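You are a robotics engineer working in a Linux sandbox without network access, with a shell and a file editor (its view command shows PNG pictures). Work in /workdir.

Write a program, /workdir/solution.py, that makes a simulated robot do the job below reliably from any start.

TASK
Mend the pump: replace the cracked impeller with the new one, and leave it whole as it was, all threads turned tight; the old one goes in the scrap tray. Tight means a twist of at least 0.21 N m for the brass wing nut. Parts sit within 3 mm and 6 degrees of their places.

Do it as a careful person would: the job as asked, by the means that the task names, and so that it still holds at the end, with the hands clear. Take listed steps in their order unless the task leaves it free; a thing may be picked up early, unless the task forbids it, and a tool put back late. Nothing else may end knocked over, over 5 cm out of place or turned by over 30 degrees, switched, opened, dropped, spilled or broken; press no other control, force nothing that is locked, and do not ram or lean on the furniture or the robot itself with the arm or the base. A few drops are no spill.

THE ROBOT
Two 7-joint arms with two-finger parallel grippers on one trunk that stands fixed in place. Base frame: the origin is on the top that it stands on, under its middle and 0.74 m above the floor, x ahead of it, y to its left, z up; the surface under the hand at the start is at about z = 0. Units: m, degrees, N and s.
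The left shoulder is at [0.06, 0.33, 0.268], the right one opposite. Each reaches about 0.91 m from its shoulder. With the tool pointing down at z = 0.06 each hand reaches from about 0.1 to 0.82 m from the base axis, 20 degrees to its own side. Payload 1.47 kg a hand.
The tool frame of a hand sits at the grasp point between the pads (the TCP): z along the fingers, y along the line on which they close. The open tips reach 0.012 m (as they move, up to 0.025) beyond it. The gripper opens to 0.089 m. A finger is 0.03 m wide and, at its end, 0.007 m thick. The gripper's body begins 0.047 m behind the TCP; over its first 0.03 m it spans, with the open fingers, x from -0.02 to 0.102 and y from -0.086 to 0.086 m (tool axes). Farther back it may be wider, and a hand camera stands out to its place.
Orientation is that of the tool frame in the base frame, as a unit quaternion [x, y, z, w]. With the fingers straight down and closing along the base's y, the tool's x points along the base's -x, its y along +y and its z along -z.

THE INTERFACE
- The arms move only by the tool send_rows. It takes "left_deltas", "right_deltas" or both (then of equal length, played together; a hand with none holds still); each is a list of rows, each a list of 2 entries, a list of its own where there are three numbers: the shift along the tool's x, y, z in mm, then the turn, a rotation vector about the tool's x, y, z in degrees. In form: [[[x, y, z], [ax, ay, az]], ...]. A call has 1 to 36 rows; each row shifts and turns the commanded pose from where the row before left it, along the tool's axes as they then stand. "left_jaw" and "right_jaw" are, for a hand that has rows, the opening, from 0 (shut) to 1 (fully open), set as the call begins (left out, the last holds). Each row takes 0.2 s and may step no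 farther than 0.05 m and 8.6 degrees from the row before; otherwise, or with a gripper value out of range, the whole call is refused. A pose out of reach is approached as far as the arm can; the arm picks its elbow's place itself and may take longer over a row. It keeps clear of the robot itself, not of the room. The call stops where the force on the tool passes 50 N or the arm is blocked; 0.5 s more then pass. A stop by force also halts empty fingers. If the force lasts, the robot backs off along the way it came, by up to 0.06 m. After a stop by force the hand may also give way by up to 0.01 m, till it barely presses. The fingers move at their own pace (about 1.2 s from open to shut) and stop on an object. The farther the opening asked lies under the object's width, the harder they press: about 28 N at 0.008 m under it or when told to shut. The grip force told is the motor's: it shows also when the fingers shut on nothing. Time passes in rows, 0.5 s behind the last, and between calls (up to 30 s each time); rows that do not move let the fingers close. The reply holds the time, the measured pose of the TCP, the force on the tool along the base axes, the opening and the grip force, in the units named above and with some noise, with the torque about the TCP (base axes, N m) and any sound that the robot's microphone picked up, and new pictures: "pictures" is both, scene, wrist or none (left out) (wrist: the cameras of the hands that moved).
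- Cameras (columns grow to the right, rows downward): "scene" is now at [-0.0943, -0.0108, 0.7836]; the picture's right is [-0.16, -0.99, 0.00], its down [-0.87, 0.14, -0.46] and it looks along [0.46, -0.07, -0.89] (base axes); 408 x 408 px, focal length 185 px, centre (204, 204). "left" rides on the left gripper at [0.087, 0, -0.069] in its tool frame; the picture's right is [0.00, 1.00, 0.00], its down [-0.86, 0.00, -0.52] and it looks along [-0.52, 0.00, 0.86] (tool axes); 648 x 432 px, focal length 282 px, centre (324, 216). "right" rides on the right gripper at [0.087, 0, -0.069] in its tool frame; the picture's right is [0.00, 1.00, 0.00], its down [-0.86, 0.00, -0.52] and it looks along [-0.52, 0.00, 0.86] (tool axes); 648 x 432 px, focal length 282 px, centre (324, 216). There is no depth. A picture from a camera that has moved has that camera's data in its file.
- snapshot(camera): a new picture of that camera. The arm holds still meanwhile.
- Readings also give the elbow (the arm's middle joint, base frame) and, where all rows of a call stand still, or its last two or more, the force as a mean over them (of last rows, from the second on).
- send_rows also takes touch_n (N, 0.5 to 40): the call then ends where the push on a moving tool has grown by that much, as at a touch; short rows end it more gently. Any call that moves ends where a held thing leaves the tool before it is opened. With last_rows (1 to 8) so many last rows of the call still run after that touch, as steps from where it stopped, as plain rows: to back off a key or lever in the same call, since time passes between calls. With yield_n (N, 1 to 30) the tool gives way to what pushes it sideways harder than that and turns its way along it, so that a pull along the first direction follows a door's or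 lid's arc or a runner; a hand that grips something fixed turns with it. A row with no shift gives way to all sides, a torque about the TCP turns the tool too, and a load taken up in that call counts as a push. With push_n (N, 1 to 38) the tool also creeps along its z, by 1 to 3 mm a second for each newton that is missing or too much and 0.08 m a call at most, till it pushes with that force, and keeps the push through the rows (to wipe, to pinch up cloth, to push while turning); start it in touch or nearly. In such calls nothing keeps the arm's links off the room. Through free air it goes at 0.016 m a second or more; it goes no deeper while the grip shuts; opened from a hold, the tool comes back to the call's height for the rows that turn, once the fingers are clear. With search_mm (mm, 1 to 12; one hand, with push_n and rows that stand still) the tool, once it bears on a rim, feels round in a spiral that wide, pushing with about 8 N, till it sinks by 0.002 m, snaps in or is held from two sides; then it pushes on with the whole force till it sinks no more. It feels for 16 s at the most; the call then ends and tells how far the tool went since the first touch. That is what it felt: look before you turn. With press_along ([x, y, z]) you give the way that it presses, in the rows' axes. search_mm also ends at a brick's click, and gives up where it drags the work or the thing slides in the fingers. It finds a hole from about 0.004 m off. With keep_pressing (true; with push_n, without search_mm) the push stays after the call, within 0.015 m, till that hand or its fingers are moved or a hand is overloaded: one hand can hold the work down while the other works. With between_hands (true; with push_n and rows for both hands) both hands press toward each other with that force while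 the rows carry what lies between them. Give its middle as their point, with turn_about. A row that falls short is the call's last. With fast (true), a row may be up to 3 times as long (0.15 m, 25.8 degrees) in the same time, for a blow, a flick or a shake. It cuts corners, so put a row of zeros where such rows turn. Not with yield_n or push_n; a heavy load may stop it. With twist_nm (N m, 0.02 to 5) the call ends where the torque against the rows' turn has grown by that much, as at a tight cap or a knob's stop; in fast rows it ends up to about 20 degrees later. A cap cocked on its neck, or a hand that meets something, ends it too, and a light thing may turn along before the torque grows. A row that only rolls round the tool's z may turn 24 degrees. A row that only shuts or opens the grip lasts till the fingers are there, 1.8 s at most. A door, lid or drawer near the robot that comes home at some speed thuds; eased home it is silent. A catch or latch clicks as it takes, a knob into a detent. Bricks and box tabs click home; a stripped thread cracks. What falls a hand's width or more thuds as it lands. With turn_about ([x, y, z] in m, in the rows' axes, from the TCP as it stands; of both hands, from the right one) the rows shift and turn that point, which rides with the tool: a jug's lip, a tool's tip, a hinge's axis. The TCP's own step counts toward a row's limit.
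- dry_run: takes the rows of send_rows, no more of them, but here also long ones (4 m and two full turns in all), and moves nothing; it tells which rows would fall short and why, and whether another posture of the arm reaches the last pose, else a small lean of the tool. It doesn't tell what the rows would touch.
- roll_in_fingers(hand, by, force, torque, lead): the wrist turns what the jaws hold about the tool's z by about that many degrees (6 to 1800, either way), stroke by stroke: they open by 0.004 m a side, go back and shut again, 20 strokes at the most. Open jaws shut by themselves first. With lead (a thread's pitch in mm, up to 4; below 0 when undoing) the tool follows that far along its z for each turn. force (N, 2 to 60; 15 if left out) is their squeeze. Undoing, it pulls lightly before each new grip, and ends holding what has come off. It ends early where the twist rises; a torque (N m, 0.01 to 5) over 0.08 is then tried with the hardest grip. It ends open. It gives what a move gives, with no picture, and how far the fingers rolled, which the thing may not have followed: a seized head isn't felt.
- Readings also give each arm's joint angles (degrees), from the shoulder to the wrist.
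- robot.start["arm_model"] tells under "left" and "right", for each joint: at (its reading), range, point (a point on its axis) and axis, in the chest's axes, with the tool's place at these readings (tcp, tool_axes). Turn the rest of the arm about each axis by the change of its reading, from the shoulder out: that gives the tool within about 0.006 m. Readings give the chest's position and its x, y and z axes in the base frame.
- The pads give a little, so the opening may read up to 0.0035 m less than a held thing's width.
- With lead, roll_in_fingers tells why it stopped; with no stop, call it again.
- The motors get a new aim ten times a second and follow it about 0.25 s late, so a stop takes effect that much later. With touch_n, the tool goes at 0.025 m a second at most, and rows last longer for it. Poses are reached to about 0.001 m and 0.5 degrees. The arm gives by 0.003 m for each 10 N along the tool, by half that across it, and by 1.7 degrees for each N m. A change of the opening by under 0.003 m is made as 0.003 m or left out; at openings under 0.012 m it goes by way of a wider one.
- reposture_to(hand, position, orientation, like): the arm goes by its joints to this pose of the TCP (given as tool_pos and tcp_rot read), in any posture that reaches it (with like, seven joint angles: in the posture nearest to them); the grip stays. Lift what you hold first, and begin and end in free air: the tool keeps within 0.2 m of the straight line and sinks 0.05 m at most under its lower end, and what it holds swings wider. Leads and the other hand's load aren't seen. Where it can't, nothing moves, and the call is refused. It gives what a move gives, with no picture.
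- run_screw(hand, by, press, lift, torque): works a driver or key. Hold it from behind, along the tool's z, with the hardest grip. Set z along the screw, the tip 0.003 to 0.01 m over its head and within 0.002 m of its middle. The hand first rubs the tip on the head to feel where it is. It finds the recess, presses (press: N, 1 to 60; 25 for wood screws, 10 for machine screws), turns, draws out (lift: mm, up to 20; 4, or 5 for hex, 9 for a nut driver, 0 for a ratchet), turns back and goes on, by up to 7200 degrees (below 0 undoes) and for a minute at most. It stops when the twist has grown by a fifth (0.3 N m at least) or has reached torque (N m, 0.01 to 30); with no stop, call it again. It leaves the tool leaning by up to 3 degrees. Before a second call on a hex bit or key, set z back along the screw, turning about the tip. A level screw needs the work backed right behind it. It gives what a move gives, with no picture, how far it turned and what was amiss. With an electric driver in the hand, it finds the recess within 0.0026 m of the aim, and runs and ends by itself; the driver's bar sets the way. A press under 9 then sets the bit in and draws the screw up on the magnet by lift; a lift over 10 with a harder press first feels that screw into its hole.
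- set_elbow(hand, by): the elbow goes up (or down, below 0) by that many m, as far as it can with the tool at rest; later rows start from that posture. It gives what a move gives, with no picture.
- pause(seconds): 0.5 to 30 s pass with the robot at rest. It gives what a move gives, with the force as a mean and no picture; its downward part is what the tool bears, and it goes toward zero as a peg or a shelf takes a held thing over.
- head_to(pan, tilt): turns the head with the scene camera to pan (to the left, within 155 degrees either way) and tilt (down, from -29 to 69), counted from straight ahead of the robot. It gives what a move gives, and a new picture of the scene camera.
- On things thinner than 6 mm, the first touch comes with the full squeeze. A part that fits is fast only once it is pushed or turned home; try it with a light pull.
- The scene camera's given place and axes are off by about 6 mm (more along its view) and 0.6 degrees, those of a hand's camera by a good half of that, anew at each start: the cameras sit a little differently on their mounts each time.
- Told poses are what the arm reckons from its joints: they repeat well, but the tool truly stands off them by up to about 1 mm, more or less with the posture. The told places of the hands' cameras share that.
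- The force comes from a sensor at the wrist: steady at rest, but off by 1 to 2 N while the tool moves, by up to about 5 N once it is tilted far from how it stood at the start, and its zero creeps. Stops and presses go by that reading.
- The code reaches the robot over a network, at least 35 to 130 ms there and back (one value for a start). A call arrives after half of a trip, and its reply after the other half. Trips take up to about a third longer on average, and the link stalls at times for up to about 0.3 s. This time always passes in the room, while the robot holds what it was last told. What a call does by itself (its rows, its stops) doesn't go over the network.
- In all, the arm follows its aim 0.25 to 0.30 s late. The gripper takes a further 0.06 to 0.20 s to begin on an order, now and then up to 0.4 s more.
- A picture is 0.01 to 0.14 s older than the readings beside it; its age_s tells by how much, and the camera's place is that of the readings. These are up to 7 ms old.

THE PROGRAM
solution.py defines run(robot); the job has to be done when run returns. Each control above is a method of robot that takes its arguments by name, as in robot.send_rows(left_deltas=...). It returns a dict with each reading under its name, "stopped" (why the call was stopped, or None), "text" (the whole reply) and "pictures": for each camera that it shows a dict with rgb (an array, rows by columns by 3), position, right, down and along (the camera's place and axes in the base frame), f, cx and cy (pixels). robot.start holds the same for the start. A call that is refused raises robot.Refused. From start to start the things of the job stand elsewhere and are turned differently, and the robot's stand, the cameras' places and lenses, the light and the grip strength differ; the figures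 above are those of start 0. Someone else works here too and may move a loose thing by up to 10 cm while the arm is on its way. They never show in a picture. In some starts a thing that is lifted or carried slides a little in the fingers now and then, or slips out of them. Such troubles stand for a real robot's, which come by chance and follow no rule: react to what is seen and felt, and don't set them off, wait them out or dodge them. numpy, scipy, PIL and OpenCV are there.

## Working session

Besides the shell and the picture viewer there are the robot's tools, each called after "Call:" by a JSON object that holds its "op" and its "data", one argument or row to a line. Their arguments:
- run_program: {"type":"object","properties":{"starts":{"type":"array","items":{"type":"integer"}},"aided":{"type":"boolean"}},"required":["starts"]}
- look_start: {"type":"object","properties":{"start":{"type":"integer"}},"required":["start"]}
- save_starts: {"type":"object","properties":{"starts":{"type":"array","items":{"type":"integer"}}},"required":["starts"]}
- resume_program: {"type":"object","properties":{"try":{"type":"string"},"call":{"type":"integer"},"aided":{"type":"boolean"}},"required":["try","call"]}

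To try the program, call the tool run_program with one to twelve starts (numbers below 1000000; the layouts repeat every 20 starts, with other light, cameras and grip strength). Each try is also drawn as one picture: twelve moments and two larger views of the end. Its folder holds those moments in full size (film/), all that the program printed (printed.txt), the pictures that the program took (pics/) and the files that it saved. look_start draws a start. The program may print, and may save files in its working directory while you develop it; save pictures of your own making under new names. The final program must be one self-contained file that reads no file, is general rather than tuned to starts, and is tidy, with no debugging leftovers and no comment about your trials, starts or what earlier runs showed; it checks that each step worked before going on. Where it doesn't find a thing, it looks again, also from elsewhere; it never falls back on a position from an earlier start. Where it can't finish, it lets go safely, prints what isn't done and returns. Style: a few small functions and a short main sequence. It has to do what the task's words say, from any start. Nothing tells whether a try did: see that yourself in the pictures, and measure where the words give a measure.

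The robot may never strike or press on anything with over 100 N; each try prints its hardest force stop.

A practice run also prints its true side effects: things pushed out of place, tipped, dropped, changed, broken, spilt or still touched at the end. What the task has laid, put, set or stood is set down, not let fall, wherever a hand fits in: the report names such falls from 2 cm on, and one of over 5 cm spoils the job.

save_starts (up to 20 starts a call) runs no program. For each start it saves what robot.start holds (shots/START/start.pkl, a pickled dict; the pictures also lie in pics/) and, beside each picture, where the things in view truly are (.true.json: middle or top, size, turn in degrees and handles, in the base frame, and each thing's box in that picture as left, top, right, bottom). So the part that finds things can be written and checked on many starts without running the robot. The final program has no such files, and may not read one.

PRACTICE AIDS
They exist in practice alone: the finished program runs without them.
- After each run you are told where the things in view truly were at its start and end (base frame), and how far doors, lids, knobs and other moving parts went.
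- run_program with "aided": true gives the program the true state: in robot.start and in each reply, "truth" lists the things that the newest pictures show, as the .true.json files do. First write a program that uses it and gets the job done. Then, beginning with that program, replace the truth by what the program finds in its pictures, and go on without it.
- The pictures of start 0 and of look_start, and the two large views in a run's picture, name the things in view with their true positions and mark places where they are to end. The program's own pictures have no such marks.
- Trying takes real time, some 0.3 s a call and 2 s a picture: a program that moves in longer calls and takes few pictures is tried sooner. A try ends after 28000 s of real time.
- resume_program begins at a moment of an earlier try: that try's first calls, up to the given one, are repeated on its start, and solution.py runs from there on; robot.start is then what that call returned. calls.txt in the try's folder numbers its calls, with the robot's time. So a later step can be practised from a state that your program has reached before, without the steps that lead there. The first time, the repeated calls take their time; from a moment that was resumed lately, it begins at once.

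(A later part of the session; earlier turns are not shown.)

```bash
mkdir -p /workdir/dev; cd /workdir; cat > dev/lib0.py <<'E'
import numpy as np, cv2, pickle, json
from scipy.spatial.transform import Rotation as Rot

def down(yaw=0.0, lean=0.0):
    return Rot.from_euler('z', yaw, degrees=True) * Rot.from_quat([0, 1, 0, 0]) * Rot.from_euler('y', lean, degrees=True)

class Arm:
    def __init__(s, robot, side):
        s.robot, s.side = robot, side
        s.take(robot.start)
    def take(s, r):
        s.r = r
        s.pos = np.array(r[s.side+'_tool_pos']); s.rot = Rot.from_quat(r[s.side+'_tcp_rot'])
        s.force = np.array(r[s.side+'_wrist_force']); s.moment=np.array(r[s.side+'_moment']); s.width = r[s.side+'_width']
        return r
    def say(s, tag=''):
        r=s.r
        e=(s.rot*down().inv()).as_rotvec(degrees=True)
        extra=[l for l in r['text'].split('\n') if not l.startswith(('left_','right_','chest','head','t:'))]
        print(tag, 't',r['t'], s.pos.round(4), e.round(1), 'F', s.force, 'M', s.moment, 'w', s.width, r[s.side+'_grasp_force'], 'q',r[s.side+'_joint angles'], r['stopped'], extra, flush=True)
    def rows(s, pos, rot, step=0.04, turn=8.0):
        d = np.asarray(pos) - s.pos
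        rv = (s.rot.inv() * rot).as_rotvec()
        n = int(max(1, np.ceil(np.linalg.norm(d) / step), np.ceil(np.degrees(np.linalg.norm(rv)) / turn)))
        out = []
        for i in range(n):
            R = s.rot * Rot.from_rotvec(rv * i / n)
            out.append([(R.inv().apply(d / n) * 1000).tolist(), np.degrees(rv / n).tolist()])
        return out
    def send(s, rows, jaw=None, **kw):
        kw[s.side+'_deltas'] = rows
        if jaw is not None: kw[s.side+'_jaw'] = float(np.clip(jaw/0.089,0,1))
        return s.take(s.robot.send_rows(**kw))
    def go(s, pos, rot=None, jaw=None, step=0.04, **kw):
        rows = s.rows(pos, s.rot if rot is None else rot, step)
        while len(rows)>36:
            s.send(rows[:36], jaw, **kw); rows=rows[36:]
            if s.r['stopped']: return s.r
        return s.send(rows, jaw, **kw)
    def grip(s, w):
        return s.send([[[0,0,0],[0,0,0]]], w)
    def snap(s, name=None):
        r = s.robot.snapshot(camera=s.side)
        p = r['pictures'][s.side]
        if name:
            q=dict(p); q['tool_pos']=s.pos; q['tool_rot']=s.rot.as_quat(); q['width']=s.width; q['truth']=r.get('truth')
            pickle.dump(q,open(name+'.pkl','wb'))
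        return p
E
cat > dev/e1.py <<'E'
def run(robot):
    L=Arm(robot,'left'); R=Arm(robot,'right')
    L.go([0.35,0.38,0.33],down()); L.say()
    R.go([0.33,0.08,0.33],down()); R.say()
    R.go([0.42,0.08,0.27],down(0,-20)); R.say(); R.snap('leaf')
    R.go([0.42,0.18,0.22],down(0,-30)); R.say(); R.snap('leaf2')
    R.go([0.42,-0.02,0.22],down(0,-30)); R.say(); R.snap('leaf3')
    R.go([0.295,0.08,0.22],down()); R.say(); R.snap('p1')
    R.go([0.295,0.08,0.17],down()); R.say(); R.snap('p2')
    R.go([0.295,0.08,0.19],down(90)); R.say(); R.snap('p3')
    R.go([0.295,0.0,0.17],down(90)); R.say(); R.snap('p4')
    R.go([0.295,-0.04,0.14],down(90,-30)); R.say(); R.snap('p5')
    R.go([0.25,0.0,0.2],down(0)); R.say()
    R.go([0.335,0.08,0.18],down(0,31)); R.say(); R.snap('p6')
    R.go([0.2,0.08,0.2],down(0,0)); R.say()
    R.go([0.21,0.08,0.13],down(0,-20)); R.say(); R.snap('p7')
    R.go([0.189,-0.133,0.15],down()); R.say()
    R.go([0.189,-0.133,0.07],down()); R.say(); R.snap('i1')
    R.go([0.228,-0.133,0.05],down(0,31)); R.say(); R.snap('i2')
    R.go([0.189,-0.133,0.15],down()); R.say()
    print(robot.snapshot(camera='right')['text'])
E
cat dev/lib0.py dev/e1.py > solution.py
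```

```text
(no output)
```

Call:
{"op": "run_program", "data": {
  "starts": [0],
  "aided": true
}}

```text
start 0: the program ran to its end; ended at 36 s after 31 calls; force stops 0; side effects: none; picture: runs/002_start0/film.png
truly, at the start (base frame, m): new impeller middle [0.189, -0.133, 0.023], turned 38.0 degrees; pump housing middle [0.295, 0.08, 0.106], turned -90.0 degrees; brass wing nut middle [0.295, 0.127, 0.129], turned -90.0 degrees; brass wing nut middle [0.295, 0.033, 0.129], turned -90.0 degrees; scrap tray top [0.37, -0.145, 0.013], turned -90.0 degrees; scrap tray middle [0.37, -0.145, 0.02], turned -90.0 degrees; drain pump leaflet middle [0.565, 0.08, 0.133], turned -90.0 degrees; pump motor middle [0.295, 0.08, 0.071], turned -90.0 degrees; green work board middle [0.315, 0.08, 0.005], turned -90.0 degrees
truly, at the end (base frame, m): new impeller middle [0.189, -0.133, 0.023], turned 38.0 degrees; pump housing middle [0.295, 0.08, 0.106], turned -90.0 degrees; brass wing nut middle [0.295, 0.127, 0.129], turned -90.0 degrees; brass wing nut middle [0.295, 0.033, 0.129], turned -90.0 degrees; scrap tray top [0.37, -0.145, 0.013], turned -90.0 degrees; scrap tray middle [0.37, -0.145, 0.02], turned -90.0 degrees; pump motor middle [0.295, 0.08, 0.071], turned -90.0 degrees; green work board middle [0.315, 0.08, 0.005], turned -90.0 degrees; yellow t-shirt middle [0.274, 0.614, 0.032], its own corners (two of the hem, then the upper outer ends) [[0.185, 0.606, 0.002], [0.259, 0.619, 0.001], [0.318, 0.516, 0.001], [0.215, 0.69, 0.001]], the middle of its top edge [0.361, 0.591, 0.002], 22% lying open; drain pump leaflet middle [0.565, 0.08, 0.133], turned -90.0 degrees
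f: [330.0, -50.0]"]
 t 17.9 [0.2949 0.0795 0.1914] [ 0.1 -0.  90.2] F [ 0.2  0.  -0.2] M [ 0.    0.03 -0.01] w 0.0888 0.1 q [-18.2, 45.6, 95.0, 116.7, -47.5, 74.9, -175.4] None ["right joints allow a turn about the tool's z of: [360.0, -10.0]"]
 t 19.2 [2.944e-01 2.000e-04 1.699e-01] [ 0.1 -0.3 90.2] F [0.  0.1 0. ] M [-0.02  0.01 -0.01] w 0.0888 0.1 q [-37.3, 51.4, 104.9, 131.9, -51.7, 74.3, -175.6] None ["right joints allow a turn about the tool's z of: [360.0, 0.0]"]
 t 21.4 [ 0.2937 -0.0393  0.1404] [ 23.1 -23.3  87.1] F [ 0.2  0.2 -0.3] M [-0.01  0.02  0.01] w 0.0888 0.0 q [-57.9, 117.8, 103.6, 155.9, -92.7, 91.1, -175.5] None ["right joints allow a turn about the tool's z of: [350.0, 0.0]"]
 t 24.7 [ 0.2506 -0.0011  0.1992] [ 0.2 -0.1  0.2] F [ 0.1  0.  -0.1] M [0.   0.02 0.  ] w 0.0888 0.0 q [-27.8, 72.2, 114.3, 132.0, -60.7, 94.9, -70.9] None ["right joints allow a turn about the tool's z of: [280.0, -110.0]"]
 t 26.9 [0.336  0.08   0.1807] [-0.1 30.9  0.2] F [ 0.   0.1 -0.1] M [-0.01  0.02  0.  ] w 0.0888 0.0 q [-8.5, 80.5, 99.6, 91.1, -48.9, 101.2, -90.4] None ["right joints allow a turn about the tool's z of: [310.0, -90.0]"]
 t 29.1 [0.2004 0.0796 0.1999] [-0.1  0.2 -0.1] F [0.2 0.  0. ] M [0.   0.02 0.  ] w 0.0888 0.1 q [-9.7, 65.9, 107.5, 121.9, -60.2, 90.9, -63.7] None ["right joints allow a turn about the tool's z of: [270.0, -120.0]"]
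 t 30.4 [0.2097 0.0807 0.1301] [ -0.2 -20.   -0.2] F [0.3 0.  0. ] M [0.01 0.04 0.  ] w 0.0888 0.1 q [-4.4, 57.9, 97.9, 130.9, -76.6, 87.1, -52.3] None ["right joints allow a turn about the tool's z of: [310.0, -120.0]"]
 t 32.4 [ 0.1894 -0.1325  0.1485] [ 0.5 -0.2  0.3] F [0.1 0.  0. ] M [0.   0.02 0.  ] w 0.0888 0.0 q [-55.4, 86.9, 123.0, 161.6, -57.9, 96.5, -71.3] None ["right joints allow a turn about the tool's z of: [290.0, -110.0]"]
 t 33.4 [ 0.1885 -0.1344  0.0707] [-0.2  0.2 -0.1] F [ 0.1 -0.2  0.1] M [0.04 0.01 0.  ] w 0.0888 0.2 q [-59.0, 86.6, 104.6, 167.4, -74.8, 90.0, -71.1] None ["right joints allow a turn about the tool's z of: [100.0, -100.0]"]
 t 34.9 [ 0.2282 -0.1328  0.0501] [ 0.  31.3  0. ] F [ 0.1 -0.1 -0.3] M [0.01 0.04 0.  ] w 0.0888 0.1 q [-57.1, 93.0, 89.4, 144.6, -60.9, 93.1, -91.1] None ["right joints allow a turn about the tool's z of: [360.0, -90.0]"]
 t 36.3 [ 0.1881 -0.1333  0.1494] [ 0.3 -0.7 -0.1] F [-0.1 -0.4 -0.1] M [0.05 0.   0.  ] w 0.0888 0.1 q [-56.1, 85.2, 123.8, 161.9, -57.0, 95.3, -71.1] None ["right joints allow a turn about the tool's z of: [290.0, -120.0]"]
taken
```

```bash
cd /workdir; ls runs/002_start0 runs/002_start0/pics; head -c 3000 runs/002_start0/printed.txt; head -5 runs/002_start0/calls.txt | cut -c1-300
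cat > mont.py <<'E'
import sys,pickle,cv2,numpy as np
from PIL import Image
# mont.py out cols scale [crop=x0,y0,x1,y1] [rot] files
out,cols,sc=sys.argv[1],int(sys.argv[2]),float(sys.argv[3]); fs=sys.argv[4:]
crop=None;rot=False
if fs[0].startswith('crop='): crop=list(map(int,fs[0][5:].split(',')));fs=fs[1:]
if fs[0]=='rot': rot=True;fs=fs[1:]
ims=[]
for f in fs:
    a=pickle.load(open(f,'rb'))['rgb'] if f.endswith('pkl') else np.array(Image.open(f).convert('RGB'))
    if crop: a=a[crop[1]:crop[3],crop[0]:crop[2]]
    if rot: a=a[::-1,::-1]
    a=cv2.resize(np.ascontiguousarray(a),None,fx=sc,fy=sc,interpolation=cv2.INTER_CUBIC if sc>1 else cv2.INTER_AREA)
    cv2.putText(a,'/'.join([f.split('/')[1] if '/' in f else '',f.split('/')[-1][:-4]]),(3,12),0,0.4,(255,255,0),1)
    ims.append(a)
h=max(a.shape[0] for a in ims);w=max(a.shape[1] for a in ims)
W=np.zeros((h*((len(ims)+cols-1)//cols),w*cols,3),np.uint8)
for i,a in enumerate(ims): W[i//cols*h:i//cols*h+a.shape[0],i%cols*w:i%cols*w+a.shape[1]]=a
Image.fromarray(W).save(out)
E
D=runs/002_start0; python3 mont.py a.png 1 2 rot $D/leaf2.pkl $D/leaf3.pkl;  python3 mont.py b.png 3 1 $D/p?.pkl $D/i?.pkl
```

```text
runs/002_start0:
calls.txt
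film
film.png
i1.pkl
i2.pkl
leaf.pkl
leaf2.pkl
leaf3.pkl
p1.pkl
p2.pkl
p3.pkl
p4.pkl
p5.pkl
p6.pkl
p7.pkl
pics
printed.txt
solution.py

runs/002_start0/pics:
000_left.json
000_left.png
000_right.json
000_right.png
000_scene.json
000_scene.png
005_right.json
005_right.png
007_right.json
007_right.png
009_right.json
009_right.png
012_right.json
012_right.png
014_right.json
014_right.png
017_right.json
017_right.png
019_right.json
019_right.png
021_right.json
021_right.png
025_right.json
025_right.png
029_right.json
029_right.png
032_right.json
032_right.png
034_right.json
034_right.png
037_right.json
037_right.png
 t 2.4 [0.3499 0.3797 0.3301] [0.1 0.1 0. ] F [-0.3 -0.2  0.2] M [ 0.03 -0.05  0.01] w 0.0888 0.0 q [56.8, -55.1, -39.4, 129.5, -31.7, 97.2, -152.8] None ["left joints allow a turn about the tool's z of: [70.0, -360.0]"]
 t 4.3 [0.3299 0.0799 0.3305] [ 0.   0.  -0.1] F [ 0.1 -0.1  0.1] M [0.01 0.02 0.  ] w 0.0888 0.1 q [81.0, 2.6, -25.1, 97.3, 1.1, 80.4, -124.1] None ["right joints allow a turn about the tool's z of: [300.0, -50.0]"]
 t 5.5 [0.4193 0.08   0.2695] [ -0.1 -19.7   0.3] F [0.1 0.1 0.2] M [-0.02  0.02  0.  ] w 0.0888 0.0 q [78.8, 5.0, -25.3, 109.1, -16.7, 55.8, -118.4] None ["right joints allow a turn about the tool's z of: [290.0, -50.0]"]
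 t 6.8 [0.4222 0.1801 0.2212] [  0.  -30.2  -0.5] F [ 0.4 -0.1  0.4] M [0.01 0.07 0.01] w 0.0888 0.1 q [86.1, 22.9, -28.1, 98.4, -21.4, 48.1, -105.6] None ["right joints allow a turn about the tool's z of: [320.0, -70.0]"]
 t 8.6 [ 0.4199 -0.0208  0.2193] [  0.6 -30.4   0.3] F [ 0.1 -0.3 -0.1] M [0.03 0.   0.02] w 0.0888 0.2 q [84.5, -12.4, -35.6, 136.3, -46.7, 41.6, -99.7] None ["right joints allow a turn about the tool's z of: [280.0, -80.0]"]
 t 11.1 [0.2963 0.0799 0.2196] [-0.6  0.2 -0.1] F [0.2 0.1 0.2] M [-0.02  0.03 -0.01] w 0.0888 0.0 q [92.9, 2.0, -33.1, 116.3, 1.1, 62.7, -120.6] None ["right joints allow a turn about the tool's z of: [290.0, -50.0]"]
 t 12.9 [0.2942 0.0821 0.17  ] [ 0.1  0.1 -0.1] F [-0.1  0.1 -0.2] M [-0.02  0.   -0.01] w 0.0888 0.0 q [91.6, 5.3, -32.0, 121.6, 3.7, 53.9, -122.3] None ["right joints allow a turn about the tool's z of: [330.0, -50.0]"]
 t 17.9 [0.2949 0.0795 0.1914] [ 0.1 -0.  90.2] F [ 0.2  0.  -0.2] M [ 0.    0.03 -0.01] w 0.0888 0.1 q [-18.2, 45.6, 95.0, 116.7, -47.5, 74.9, -175.4] None ["right joints allow a turn about the tool's z of: [360.0, -10.0]"]
 t 19.2 [2.944e-01 2.000e-04 1.699e-01] [ 0.1 -0.3 90.2] F [0.  0.1 0. ] M [-0.02  0.01 -0.01] w 0.0888 0.1 q [-37.3, 51.4, 104.9, 131.9, -51.7, 74.3, -175.6] None ["right joints allow a turn about the tool's z of: [360.0, 0.0]"]
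 t 21.4 [ 0.2937 -0.0393  0.1404] [ 23.1 -23.3  87.1] F [ 0.2  0.2 -0.3] M [-0.01  0.02  0.01] w 0.0888 0.0 q [-57.9, 117.8, 103.6, 155.9, -92.7, 91.1, -175.5] None ["right joints allow a turn about the tool's z of: [350.0, 0.0]"]
 t 24.7 [ 0.2506 -0.0011  0.1992] [ 0.2 -0.1  0.2] F [ 0.1  0.  -0.1] M [0.   0.02 0.  ] w 0.0888 0.0 q [-27.8, 72.2, 114.3, 132.0, -60.7, 94.9, -70.9] None ["right joints allow a turn about the tool's z of: [280.0, -110.0]"]
 t 26.9 [0.336  0.08   0.1807] [-0.1 30.9  0.2] F [ 0.   0.1 -0.1] M [-0.01  0.02  0.  ] w 0.0888 0.0 q [-8.5, 80.5, 99.6, 91.1, -48.9, 101.2, -90.4] None ["right joints allow a turn about the tool's z of: [310.0, -90.0]"]
 t 29.1 [0.2004 0.0796 0.1999] [-0.1  0.2 -0.1] F [0.2 0.  0. ] M [0.   0.02 0.  ] w 0.0888 0.1 q [-9.7, 65.9, 107.5, 121.9, -60.2, 90.9, -63.7] None ["right joints allow a turn about the tool's z of: [270.0, -120.0]"]
 t 30.4 [0.2097 0.0807 0.1301] [ -0.2 -20.   -0.2] F [0.3 0.  0. ] M [0.01 0.04 0.  ] w 0.08881 2.4 s send_rows
2 4.3 s send_rows
3 5.5 s send_rows
4 5.6 s snapshot
5 6.8 s send_rows
```

View /workdir/a.png

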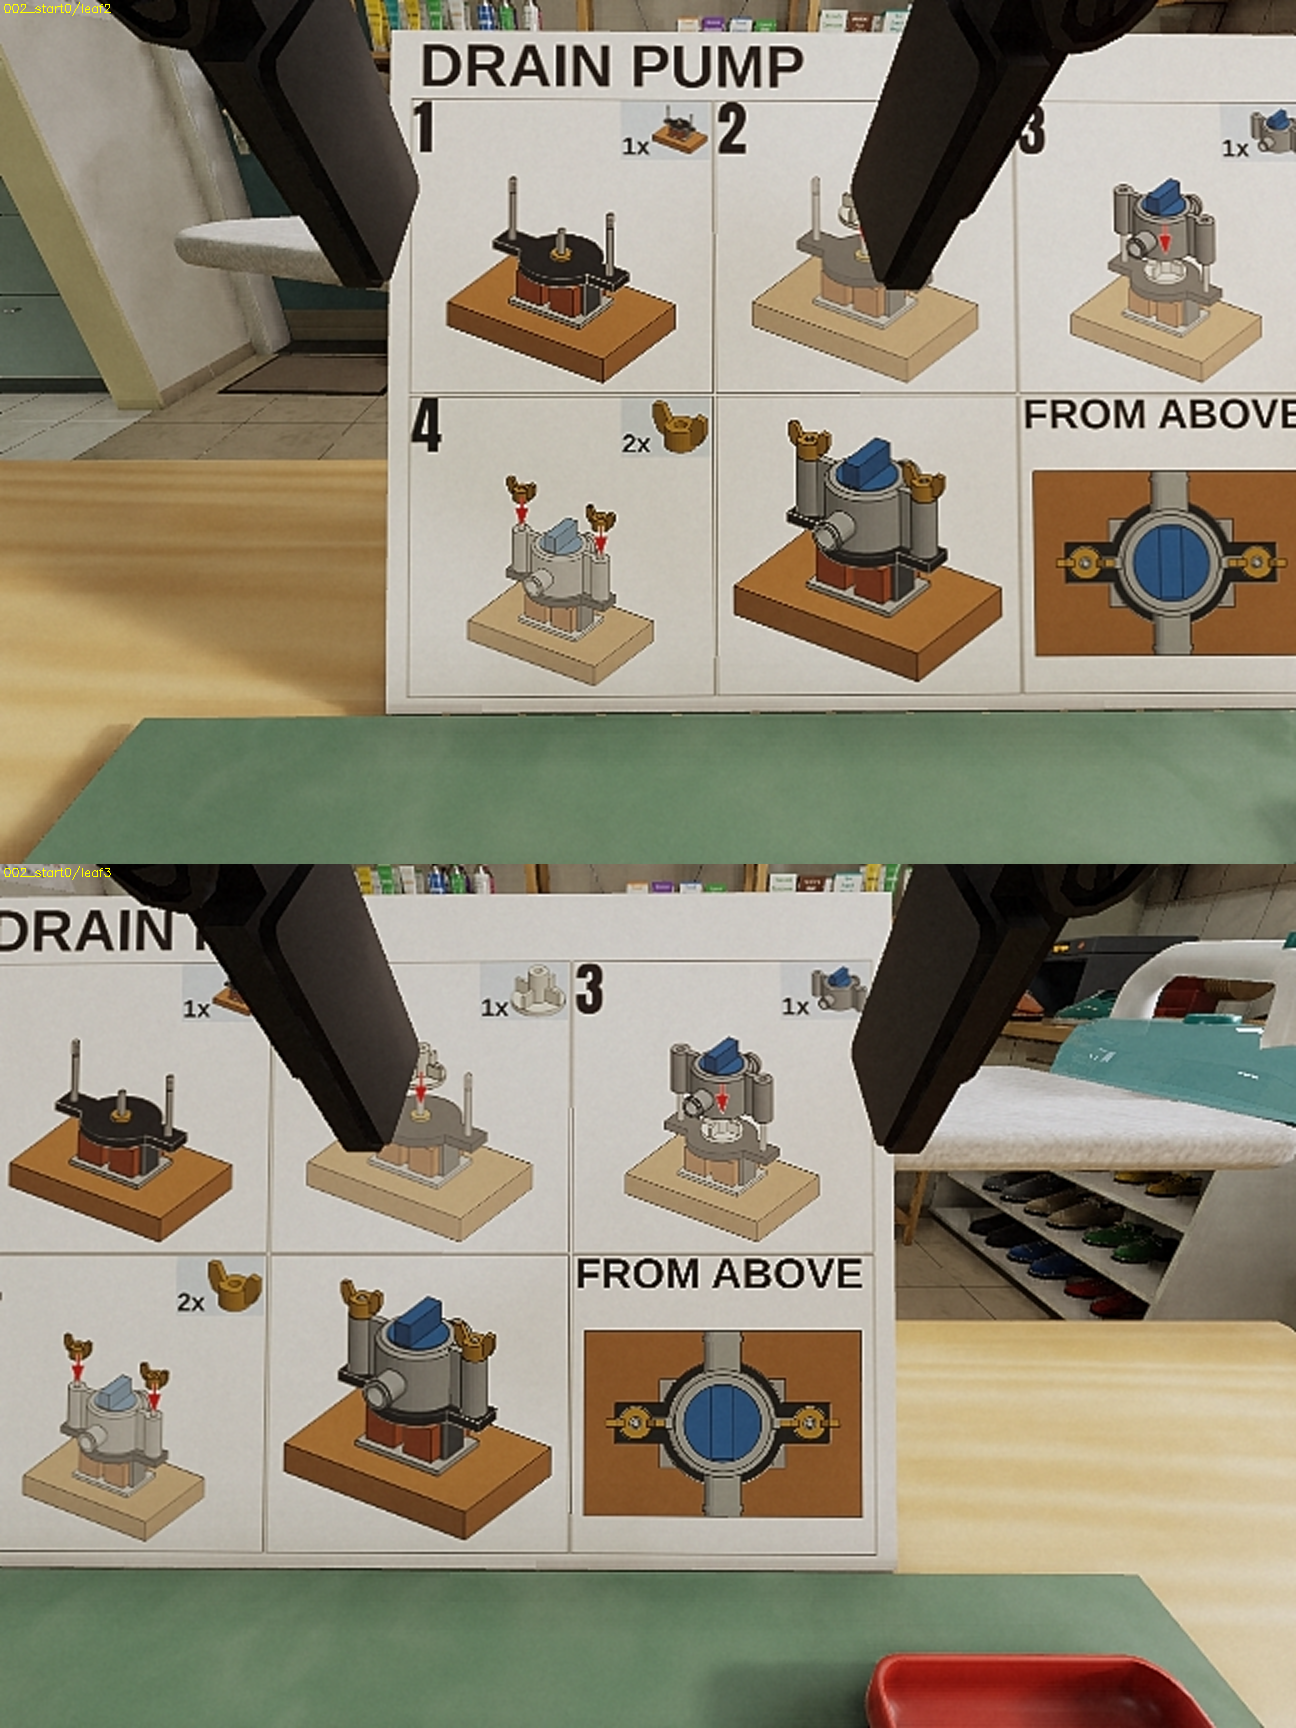

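View /workdir/b.png

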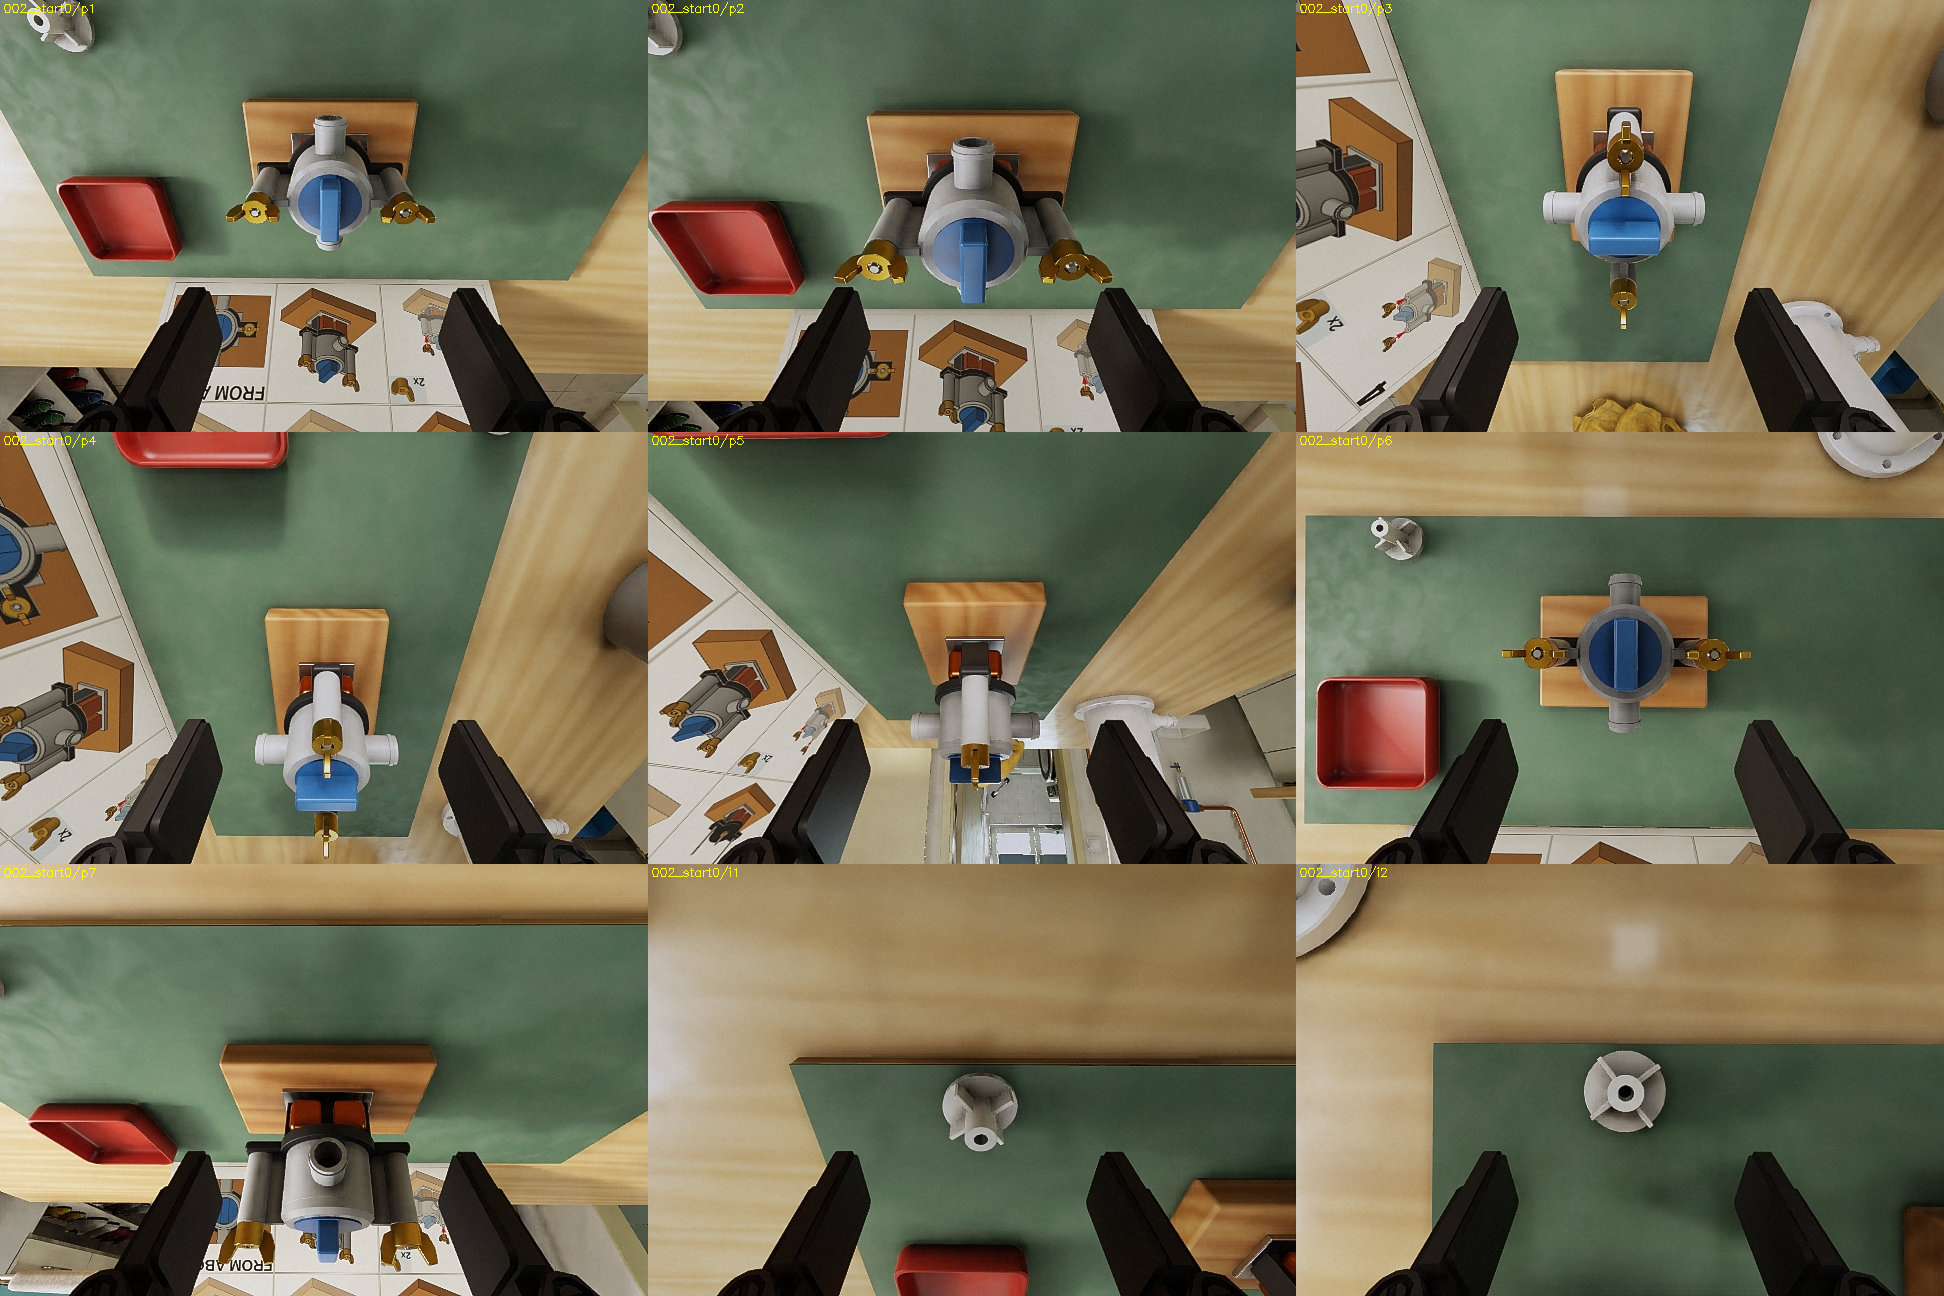

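```bash
cd /workdir; D=runs/002_start0; python3 - <<'E'
import pickle,cv2,numpy as np
from PIL import Image
D='runs/002_start0/'
def c(n,x0,y0,w=160,h=110,s=4):
    p=pickle.load(open(D+n+'.pkl','rb')); print(n,p['position'],p['along'],p['tool_pos'],p['truth'] is not None)
    return cv2.resize(p['rgb'][y0:y0+h,x0:x0+w],None,fx=s,fy=s,interpolation=cv2.INTER_CUBIC)
W=np.vstack([np.hstack([c('p2',170,190),c('p2',320,190)]),np.hstack([c('p7',200,300),c('p6',320,165)]),np.hstack([c('i1',255,195),c('i2',250,175)])])
Image.fromarray(W).save('a.png')
E
```

```text
p2 [0.2089 0.0811 0.2397] [ 0.5163  0.0018 -0.8564] [0.2942 0.0821 0.17  ] True
p2 [0.2089 0.0811 0.2397] [ 0.5163  0.0018 -0.8564] [0.2942 0.0821 0.17  ] True
p7 [0.1054 0.0803 0.1659] [ 0.7803 -0.0048 -0.6254] [0.2097 0.0807 0.1301] True
p6 [0.2983 0.079  0.2841] [ 0.0059 -0.0015 -1.    ] [0.336  0.08   0.1807] True
i1 [ 0.1034 -0.1349  0.1401] [ 0.5157 -0.0027 -0.8567] [ 0.1885 -0.1344  0.0707] True
i2 [ 0.1914 -0.1333  0.1532] [-5.e-04  6.e-04 -1.e+00] [ 0.2282 -0.1328  0.0501] True
```

View /workdir/a.png

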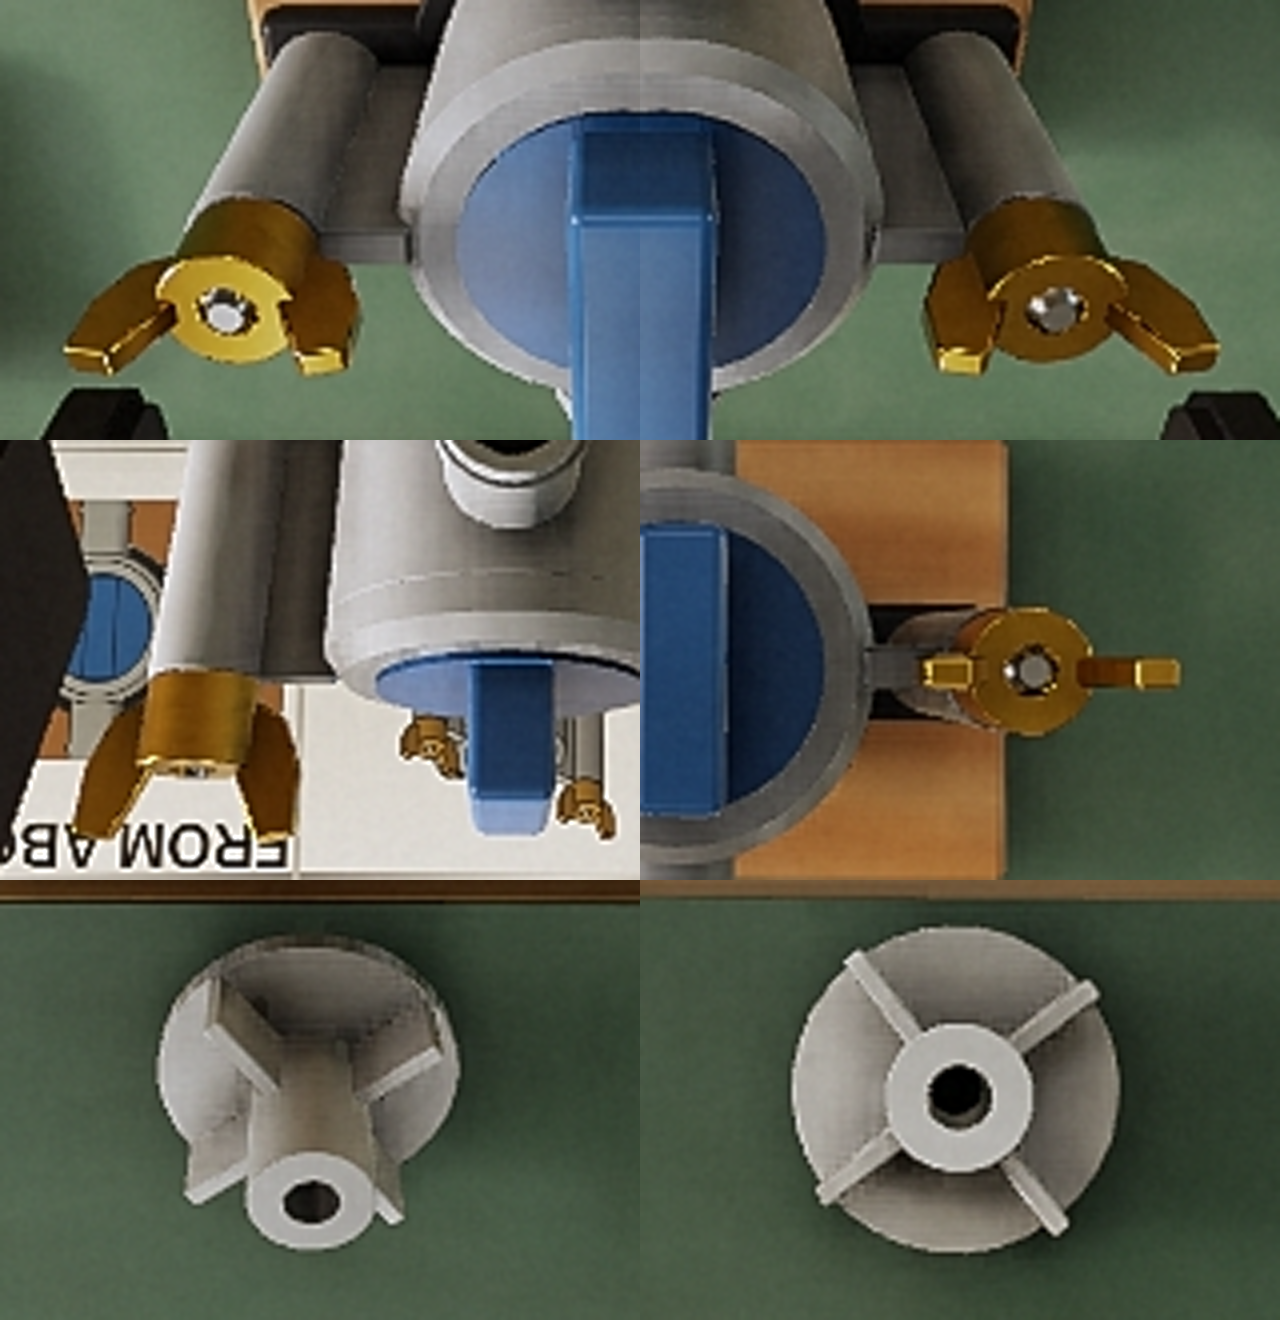

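```bash
cd /workdir; python3 - <<'E'
import pickle,numpy as np
from scipy.spatial.transform import Rotation as Rot
np.set_printoptions(suppress=True,precision=4)
for s in range(6):
    d=pickle.load(open(f'shots/{s}/start.pkl','rb'))
    for h in('left','right'):
        p=d['pictures'][h];R=Rot.from_quat(d[h+'_tcp_rot'])
        print(s,h,R.inv().apply(p['position']-d[h+'_tool_pos']),R.inv().apply(p['along']),R.inv().apply(p['right']))
E
python3 - <<'E'
import re
s=open('/workdir/dev/lib0.py').read()
s=s.replace("if not l.startswith(('left_','right_','chest','head','t:'))]","if not l.startswith(('left_','right_','chest','head','t:','right joints','left joints'))]")
s=s.replace("print(tag, 't',r['t'], s.pos.round(4),","print(tag, 't',r['t'], (s.pos*1000).round(1),").replace("'q',r[s.side+'_joint angles'],","'q',[round(r[s.side+'_joint angles'][i]) for i in (0,2,6)],")
s=s.replace("def down(","np.set_printoptions(suppress=True)\nZ=[[0,0,0],[0,0,0]]\ndef down(",1)
open('/workdir/dev/lib0.py','w').write(s)
E
cat > dev/e2.py <<'E'
def nuts(r):
    return [(t['centre'],t['yaw'],t['tilt']) for t in r['truth'] if 'nut' in t['name']]
def run(robot):
    L=Arm(robot,'left'); R=Arm(robot,'right')
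    L.go([0.35,0.42,0.33],down()); L.say()
    N=np.array([0.295,0.033,0.149])
    R.go(N+[0,0,0.05],down(),0.045); R.say('go')
    for i in range(3): R.send([Z]); R.say('still')
    R.go(N+[0,0,0.05],down()); R.say('go')
    R.send([Z]); R.say('still')
    R.send([[[0,0,0],[0,0,22.5]]]*8); R.say('roll')
    R.send([Z]); R.say('still')
    R.go(N,down(-180),step=0.01); R.say('down')
    R.send([Z]); R.say('still')
    for k in range(3):
        R.grip(0.005); R.say('grip')
        R.send([Z]*2,pictures='wrist'); R.say('still'); print(nuts(R.r))
        for a in [2,2,4,7,15,30,60,60] if k==0 else [90,90]:
            n=int(np.ceil(a/8))
            R.send([[[0,0,0],[0,0,-a/n]]]*n); R.say('turn %d'%a)
        R.send([Z]*2,pictures='wrist'); R.say('still'); print(nuts(R.r))
        R.grip(0.045); R.say('open')
        R.send([[[0,0,0],[0,0,22.5]]]*8,pictures='wrist'); R.say('roll'); print(nuts(R.r))
E
cat dev/lib0.py dev/e2.py > solution.py
```

```text
0 left [ 0.0874  0.0012 -0.0685] [-0.5185  0.0003  0.8551] [-0.0002  1.     -0.0005]
0 right [ 0.0856 -0.0012 -0.0696] [-0.517  0.001  0.856] [-0.0001  1.     -0.0013]
1 left [ 0.0871  0.0013 -0.0691] [-0.5169 -0.0018  0.8561] [-0.0011  1.      0.0015]
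1 right [ 0.0856 -0.0009 -0.0696] [-0.5169 -0.0006  0.8561] [0.0005 1.     0.0011]
2 left [ 0.0872  0.0012 -0.069 ] [-0.5162  0.      0.8565] [-0.0002  1.      0.    ]
2 right [ 0.0856 -0.0011 -0.0693] [-0.5164 -0.0009  0.8563] [0.0003 1.     0.0012]
3 left [ 0.0871  0.0012 -0.0688] [-0.517   0.0013  0.856 ] [ 0.0007  1.     -0.0011]
3 right [ 0.0856 -0.001  -0.0692] [-0.5162  0.001   0.8565] [ 0.0007  1.     -0.0007]
4 left [ 0.0872  0.0012 -0.0687] [-0.5169 -0.0015  0.856 ] [-0.002   1.      0.0006]
4 right [ 0.0854 -0.0008 -0.0698] [-0.5164 -0.0018  0.8563] [-0.0014  1.      0.0012]
5 left [ 0.0869  0.0011 -0.0688] [-0.5175 -0.0026  0.8557] [-0.0004  1.      0.0029]
5 right [ 0.0855 -0.0008 -0.0694] [-0.5176 -0.0018  0.8556] [-0.0016  1.      0.0013]
```

Call:
{"op": "run_program", "data": {
  "starts": [0],
  "aided": true
}}

```text
start 0: the program ran to its end; ended at 56 s after 38 calls; force stops 0; side effects: none; picture: runs/003_start0/film.png
truly, at the start (base frame, m): new impeller middle [0.189, -0.133, 0.023], turned 38.0 degrees; pump housing middle [0.295, 0.08, 0.106], turned -90.0 degrees; brass wing nut middle [0.295, 0.127, 0.129], turned -90.0 degrees; brass wing nut middle [0.295, 0.033, 0.129], turned -90.0 degrees; scrap tray top [0.37, -0.145, 0.013], turned -90.0 degrees; scrap tray middle [0.37, -0.145, 0.02], turned -90.0 degrees; drain pump leaflet middle [0.565, 0.08, 0.133], turned -90.0 degrees; pump motor middle [0.295, 0.08, 0.071], turned -90.0 degrees; green work board middle [0.315, 0.08, 0.005], turned -90.0 degrees
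truly, at the end (base frame, m): new impeller middle [0.189, -0.133, 0.023], turned 38.0 degrees; pump housing middle [0.295, 0.08, 0.106], turned -90.0 degrees; brass wing nut middle [0.295, 0.127, 0.129], turned -90.0 degrees; brass wing nut middle [0.295, 0.033, 0.131], turned 90.0 degrees; scrap tray top [0.37, -0.145, 0.013], turned -90.0 degrees; pump motor middle [0.295, 0.08, 0.071], turned -90.0 degrees; green work board middle [0.315, 0.08, 0.005], turned -90.0 degrees; scrap tray middle [0.37, -0.145, 0.02], turned -90.0 degrees; drain pump leaflet middle [0.565, 0.08, 0.133], turned -90.0 degrees; yellow t-shirt middle [0.274, 0.614, 0.032], its own corners (two of the hem, then the upper outer ends) [[0.185, 0.606, 0.002], [0.259, 0.619, 0.001], [0.318, 0.516, 0.001], [0.215, 0.69, 0.001]], the middle of its top edge [0.361, 0.591, 0.002], 22% lying open
0.3] F [ 0.1  0.  -0.1] M [ 0.01  0.02 -0.01] w 0.0448 0.2 q [63, -6, -123] None []
roll t 30.6 [295.   33.3 150. ] [  -0.2   -0.2 -179.9] F [ 0.2  0.1 -0.2] M [-0.01  0.04  0.  ] w 0.0448 0.1 q [57, 0, 57] None []
[([0.295, 0.127, 0.129], -90.0, 0), ([0.295, 0.033, 0.13], 90.0, 0)]
grip t 32.0 [295.1  33.1 150. ] [  -0.2   -0.2 -179.8] F [ 0.2 -0.3  0.3] M [-0.02  0.03 -0.01] w 0.0316 28.3 q [57, 0, 57] None []
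still t 33.0 [295.1  33.1 150. ] [  -0.2   -0.2 -179.8] F [ 0.2 -0.4  0.2] M [-0.01  0.03 -0.01] w 0.0316 27.8 q [57, 0, 57] None []
[([0.295, 0.127, 0.129], -90.0, 0), ([0.295, 0.033, 0.13], 90.0, 0)]
turn 90 t 36.0 [295.1  33.1 150.2] [  0.1  -0.3 -89.7] F [ 0.4 -0.1 -0.2] M [0.02 0.02 0.  ] w 0.0316 27.9 q [56, 1, -33] None []
turn 90 t 39.0 [295.1  33.  150.5] [ 0.2 -0.1  0.2] F [-0.1  0.2  0.1] M [0.   0.   0.02] w 0.0316 28.0 q [55, 2, -123] None []
still t 39.9 [295.1  33.  150.5] [ 0.2 -0.1  0.1] F [0.  0.1 0.1] M [0.01 0.01 0.03] w 0.0316 27.4 q [55, 2, -123] None []
[([0.295, 0.127, 0.129], -90.0, 0), ([0.295, 0.033, 0.13], -90.0, 0)]
open t 40.9 [295.1  33.  150.4] [ 0.2 -0.1  0.1] F [ 0.  -0.1  0. ] M [0.02 0.01 0.01] w 0.0444 0.0 q [55, 2, -123] None []
roll t 43.1 [295.1  32.8 150.2] [   0.2    0.2 -179.9] F [ 0.2 -0.1 -0.1] M [0.01 0.03 0.01] w 0.0444 0.1 q [50, 7, 57] None []
[([0.295, 0.127, 0.129], -90.0, 0), ([0.295, 0.033, 0.13], -90.0, 0)]
grip t 44.7 [295.2  33.  150.3] [   0.2    0.2 -179.9] F [ 0.2  0.6 -0.1] M [0.03 0.04 0.  ] w 0.0316 28.0 q [50, 7, 57] None []
still t 45.7 [295.2  33.  150.3] [   0.2    0.2 -179.9] F [0.1 0.9 0.1] M [0.02 0.03 0.  ] w 0.0316 27.0 q [50, 7, 57] None []
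[([0.295, 0.127, 0.129], -90.0, 0), ([0.295, 0.033, 0.13], -90.0, 0)]
turn 90 t 48.7 [295.2  33.1 150.5] [  0.    0.1 -89.8] F [ 0.2 -0.1  0. ] M [0.   0.04 0.01] w 0.0316 28.0 q [49, 8, -33] None []
turn 90 t 51.7 [295.   33.1 150.7] [-0.1  0.1  0.5] F [-0.3 -1.2  2.5] M [-0.02  0.04 -0.02] w 0.0316 27.8 q [49, 8, -124] None []
still t 52.7 [295.   33.1 150.7] [-0.1  0.1  0.5] F [-0.2 -1.3  2.6] M [-0.02  0.06 -0.02] w 0.0316 27.9 q [49, 8, -124] None []
[([0.295, 0.127, 0.129], -90.0, 0), ([0.295, 0.033, 0.131], 91.0, 0)]
open t 53.9 [295.2  33.1 149.8] [-0.1  0.1 -0.1] F [0.2 0.1 0. ] M [-0.02  0.03  0.01] w 0.0444 0.1 q [49, 8, -123] None []
roll t 56.1 [294.7  33.3 150.3] [   0.     0.4 -180. ] F [ 0.2 -0.1 -0.1] M [0.01 0.04 0.  ] w 0.0448 0.1 q [44, 13, 57] None []
[([0.295, 0.127, 0.129], -90.0, 0), ([0.295, 0.033, 0.131], 90.0, 0)]
```

```bash
cd /workdir; D=$(ls -d runs/*|tail -1); echo $D; head -32 $D/printed.txt; python3 mont.py a.png 3 1 crop=124,180,524,432 $(ls $D/pics/*right.png | tail -n +2|head -6)
```

```text
runs/003_start0
 t 2.6 [351.  418.8 329.9] [0.1 0.1 0. ] F [-0.4 -0.3  0. ] M [ 0.03 -0.06  0.01] w 0.0888 0.0 q [55, -42, -157] None []
go t 4.6 [294.4  32.6 198.7] [ 0.   0.1 -0.2] F [ 0.1  0.1 -0.5] M [-0.01  0.02  0.  ] w 0.0452 0.0 q [82, -24, -120] None []
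still t 5.3 [294.7  32.3 199.1] [ 0.1  0.1 -0.2] F [ 0.   0.1 -0.1] M [-0.01  0.    0.  ] w 0.0452 0.0 q [82, -24, -121] None []
still t 6.1 [294.7  32.3 199.1] [ 0.1  0.1 -0.2] F [ 0.1  0.1 -0.1] M [-0.01  0.01  0.  ] w 0.0452 0.0 q [82, -24, -121] None []
still t 6.9 [294.7  32.3 199.1] [ 0.1  0.1 -0.2] F [ 0.1  0.2 -0.2] M [-0.03  0.01  0.  ] w 0.0452 0.1 q [82, -24, -121] None []
go t 7.7 [294.9  33.4 198.8] [0.1 0.1 0.3] F [ 0.   0.  -0.1] M [0. 0. 0.] w 0.0452 0.1 q [82, -24, -121] None []
still t 8.5 [295.   33.4 198.9] [0.1 0.1 0.3] F [ 0.1  0.  -0.1] M [0.01 0.   0.  ] w 0.0452 0.0 q [82, -24, -121] None []
roll t 10.7 [295.   33.5 198.7] [ -0.    0.2 179.9] F [0.1 0.2 0. ] M [-0.04  0.01  0.  ] w 0.0452 0.3 q [67, -10, 58] None []
still t 11.5 [295.4  33.2 198.7] [   0.    -0.2 -179.9] F [0.  0.1 0. ] M [-0.02  0.   -0.01] w 0.0452 0.0 q [67, -10, 58] None []
down t 13.1 [295.1  33.  150. ] [   0.    -0.2 -179.9] F [0.  0.1 0. ] M [-0.01  0.01  0.  ] w 0.0452 0.0 q [66, -9, 57] None []
still t 13.8 [295.   33.1 150.3] [   0.    -0.2 -179.9] F [ 0.   0.1 -0.1] M [-0.02  0.    0.  ] w 0.0452 0.1 q [66, -9, 57] None []
grip t 15.2 [295.   33.  150.4] [   0.    -0.2 -179.8] F [ 0.  -0.7  0.4] M [-0.02  0.    0.  ] w 0.0321 28.2 q [66, -9, 57] None []
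still t 16.2 [295.   33.  150.4] [   0.    -0.2 -179.8] F [ 0.1 -0.5  0. ] M [0.01 0.02 0.  ] w 0.0321 27.5 q [66, -9, 57] None []
[([0.295, 0.127, 0.129], -90.0, 0), ([0.295, 0.033, 0.129], -90.0, 0)]
turn 2 t 17.0 [295.   33.  150.4] [   0.    -0.2 -178.1] F [0.3 0.7 0. ] M [-0.14  0.03 -0.09] w 0.0321 27.8 q [66, -9, 55] None []
turn 2 t 17.8 [295.   33.  150.4] [   0.    -0.2 -176. ] F [-0.2  0.   0.6] M [-0.12  0.07  0.  ] w 0.0321 27.4 q [66, -9, 53] None []
turn 4 t 18.6 [295.   33.  150.4] [   0.    -0.2 -171.9] F [-0.3 -0.1  0.6] M [-0.2   0.   -0.08] w 0.0321 27.3 q [66, -9, 49] None []
turn 7 t 19.4 [295.   32.9 150.4] [   0.    -0.2 -164.8] F [-0.2 -0.3  0.5] M [-0.08  0.02 -0.07] w 0.0321 27.9 q [66, -9, 42] None []
turn 15 t 20.4 [295.   32.9 150.4] [   0.    -0.2 -149.9] F [0.  0.1 0.1] M [-0.01  0.02 -0.02] w 0.0321 27.7 q [66, -9, 27] None []
turn 30 t 21.7 [295.1  32.8 150.5] [   0.    -0.1 -119.9] F [0.6 0.1 0.1] M [-0.02  0.06  0.  ] w 0.0321 27.8 q [65, -8, -3] None []
turn 60 t 23.9 [295.4  33.  150.6] [  0.1   0.  -59.7] F [-0.5 -0.6  2.4] M [-0.02  0.03 -0.02] w 0.0321 28.1 q [64, -7, -63] None []
turn 60 t 26.2 [295.5  33.1 150.8] [0.2 0.  0.2] F [ 1.1 -0.9  2.9] M [-0.01  0.01 -0.03] w 0.0321 27.9 q [63, -6, -123] None []
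still t 27.2 [295.5  33.2 150.8] [0.2 0.  0.3] F [ 0.8 -0.9  2.9] M [-0.02  0.04 -0.03] w 0.0321 28.1 q [63, -6, -123] None []
[([0.295, 0.127, 0.129], -90.0, 0), ([0.295, 0.033, 0.13], 90.0, 0)]
open t 28.4 [294.9  33.1 150.1] [0.1 0.  0.3] F [ 0.1  0.  -0.1] M [ 0.01  0.02 -0.01] w 0.0448 0.2 q [63, -6, -123] None []
roll t 30.6 [295.   33.3 150. ] [  -0.2   -0.2 -179.9] F [ 0.2  0.1 -0.2] M [-0.01  0.04  0.  ] w 0.0448 0.1 q [57, 0, 57] None []
[([0.295, 0.127, 0.129], -90.0, 0), ([0.295, 0.033, 0.13], 90.0, 0)]
grip t 32.0 [295.1  33.1 150. ] [  -0.2   -0.2 -179.8] F [ 0.2 -0.3  0.3] M [-0.02  0.03 -0.01] w 0.0316 28.3 q [57, 0, 57] None []
still t 33.0 [295.1  33.1 150. ] [  -0.2   -0.2 -179.8] F [ 0.2 -0.4  0.2] M [-0.01  0.03 -0.01] w 0.0316 27.8 q [57, 0, 57] None []
[([0.295, 0.127, 0.129], -90.0, 0), ([0.295, 0.033, 0.13], 90.0, 0)]
turn 90 t 36.0 [295.1  33.1 150.2] [  0.1  -0.3 -89.7] F [ 0.4 -0.1 -0.2] M [0.02 0.02 0.  ] w 0.0316 27.9 q [56, 1, -33] None []
turn 90 t 39.0 [295.1  33.  150.5] [ 0.2 -0.1  0.2] F [-0.1  0.2  0.1] M [0.   0.   0.02] w 0.0316 28.0 q [55, 2, -123] None []
```

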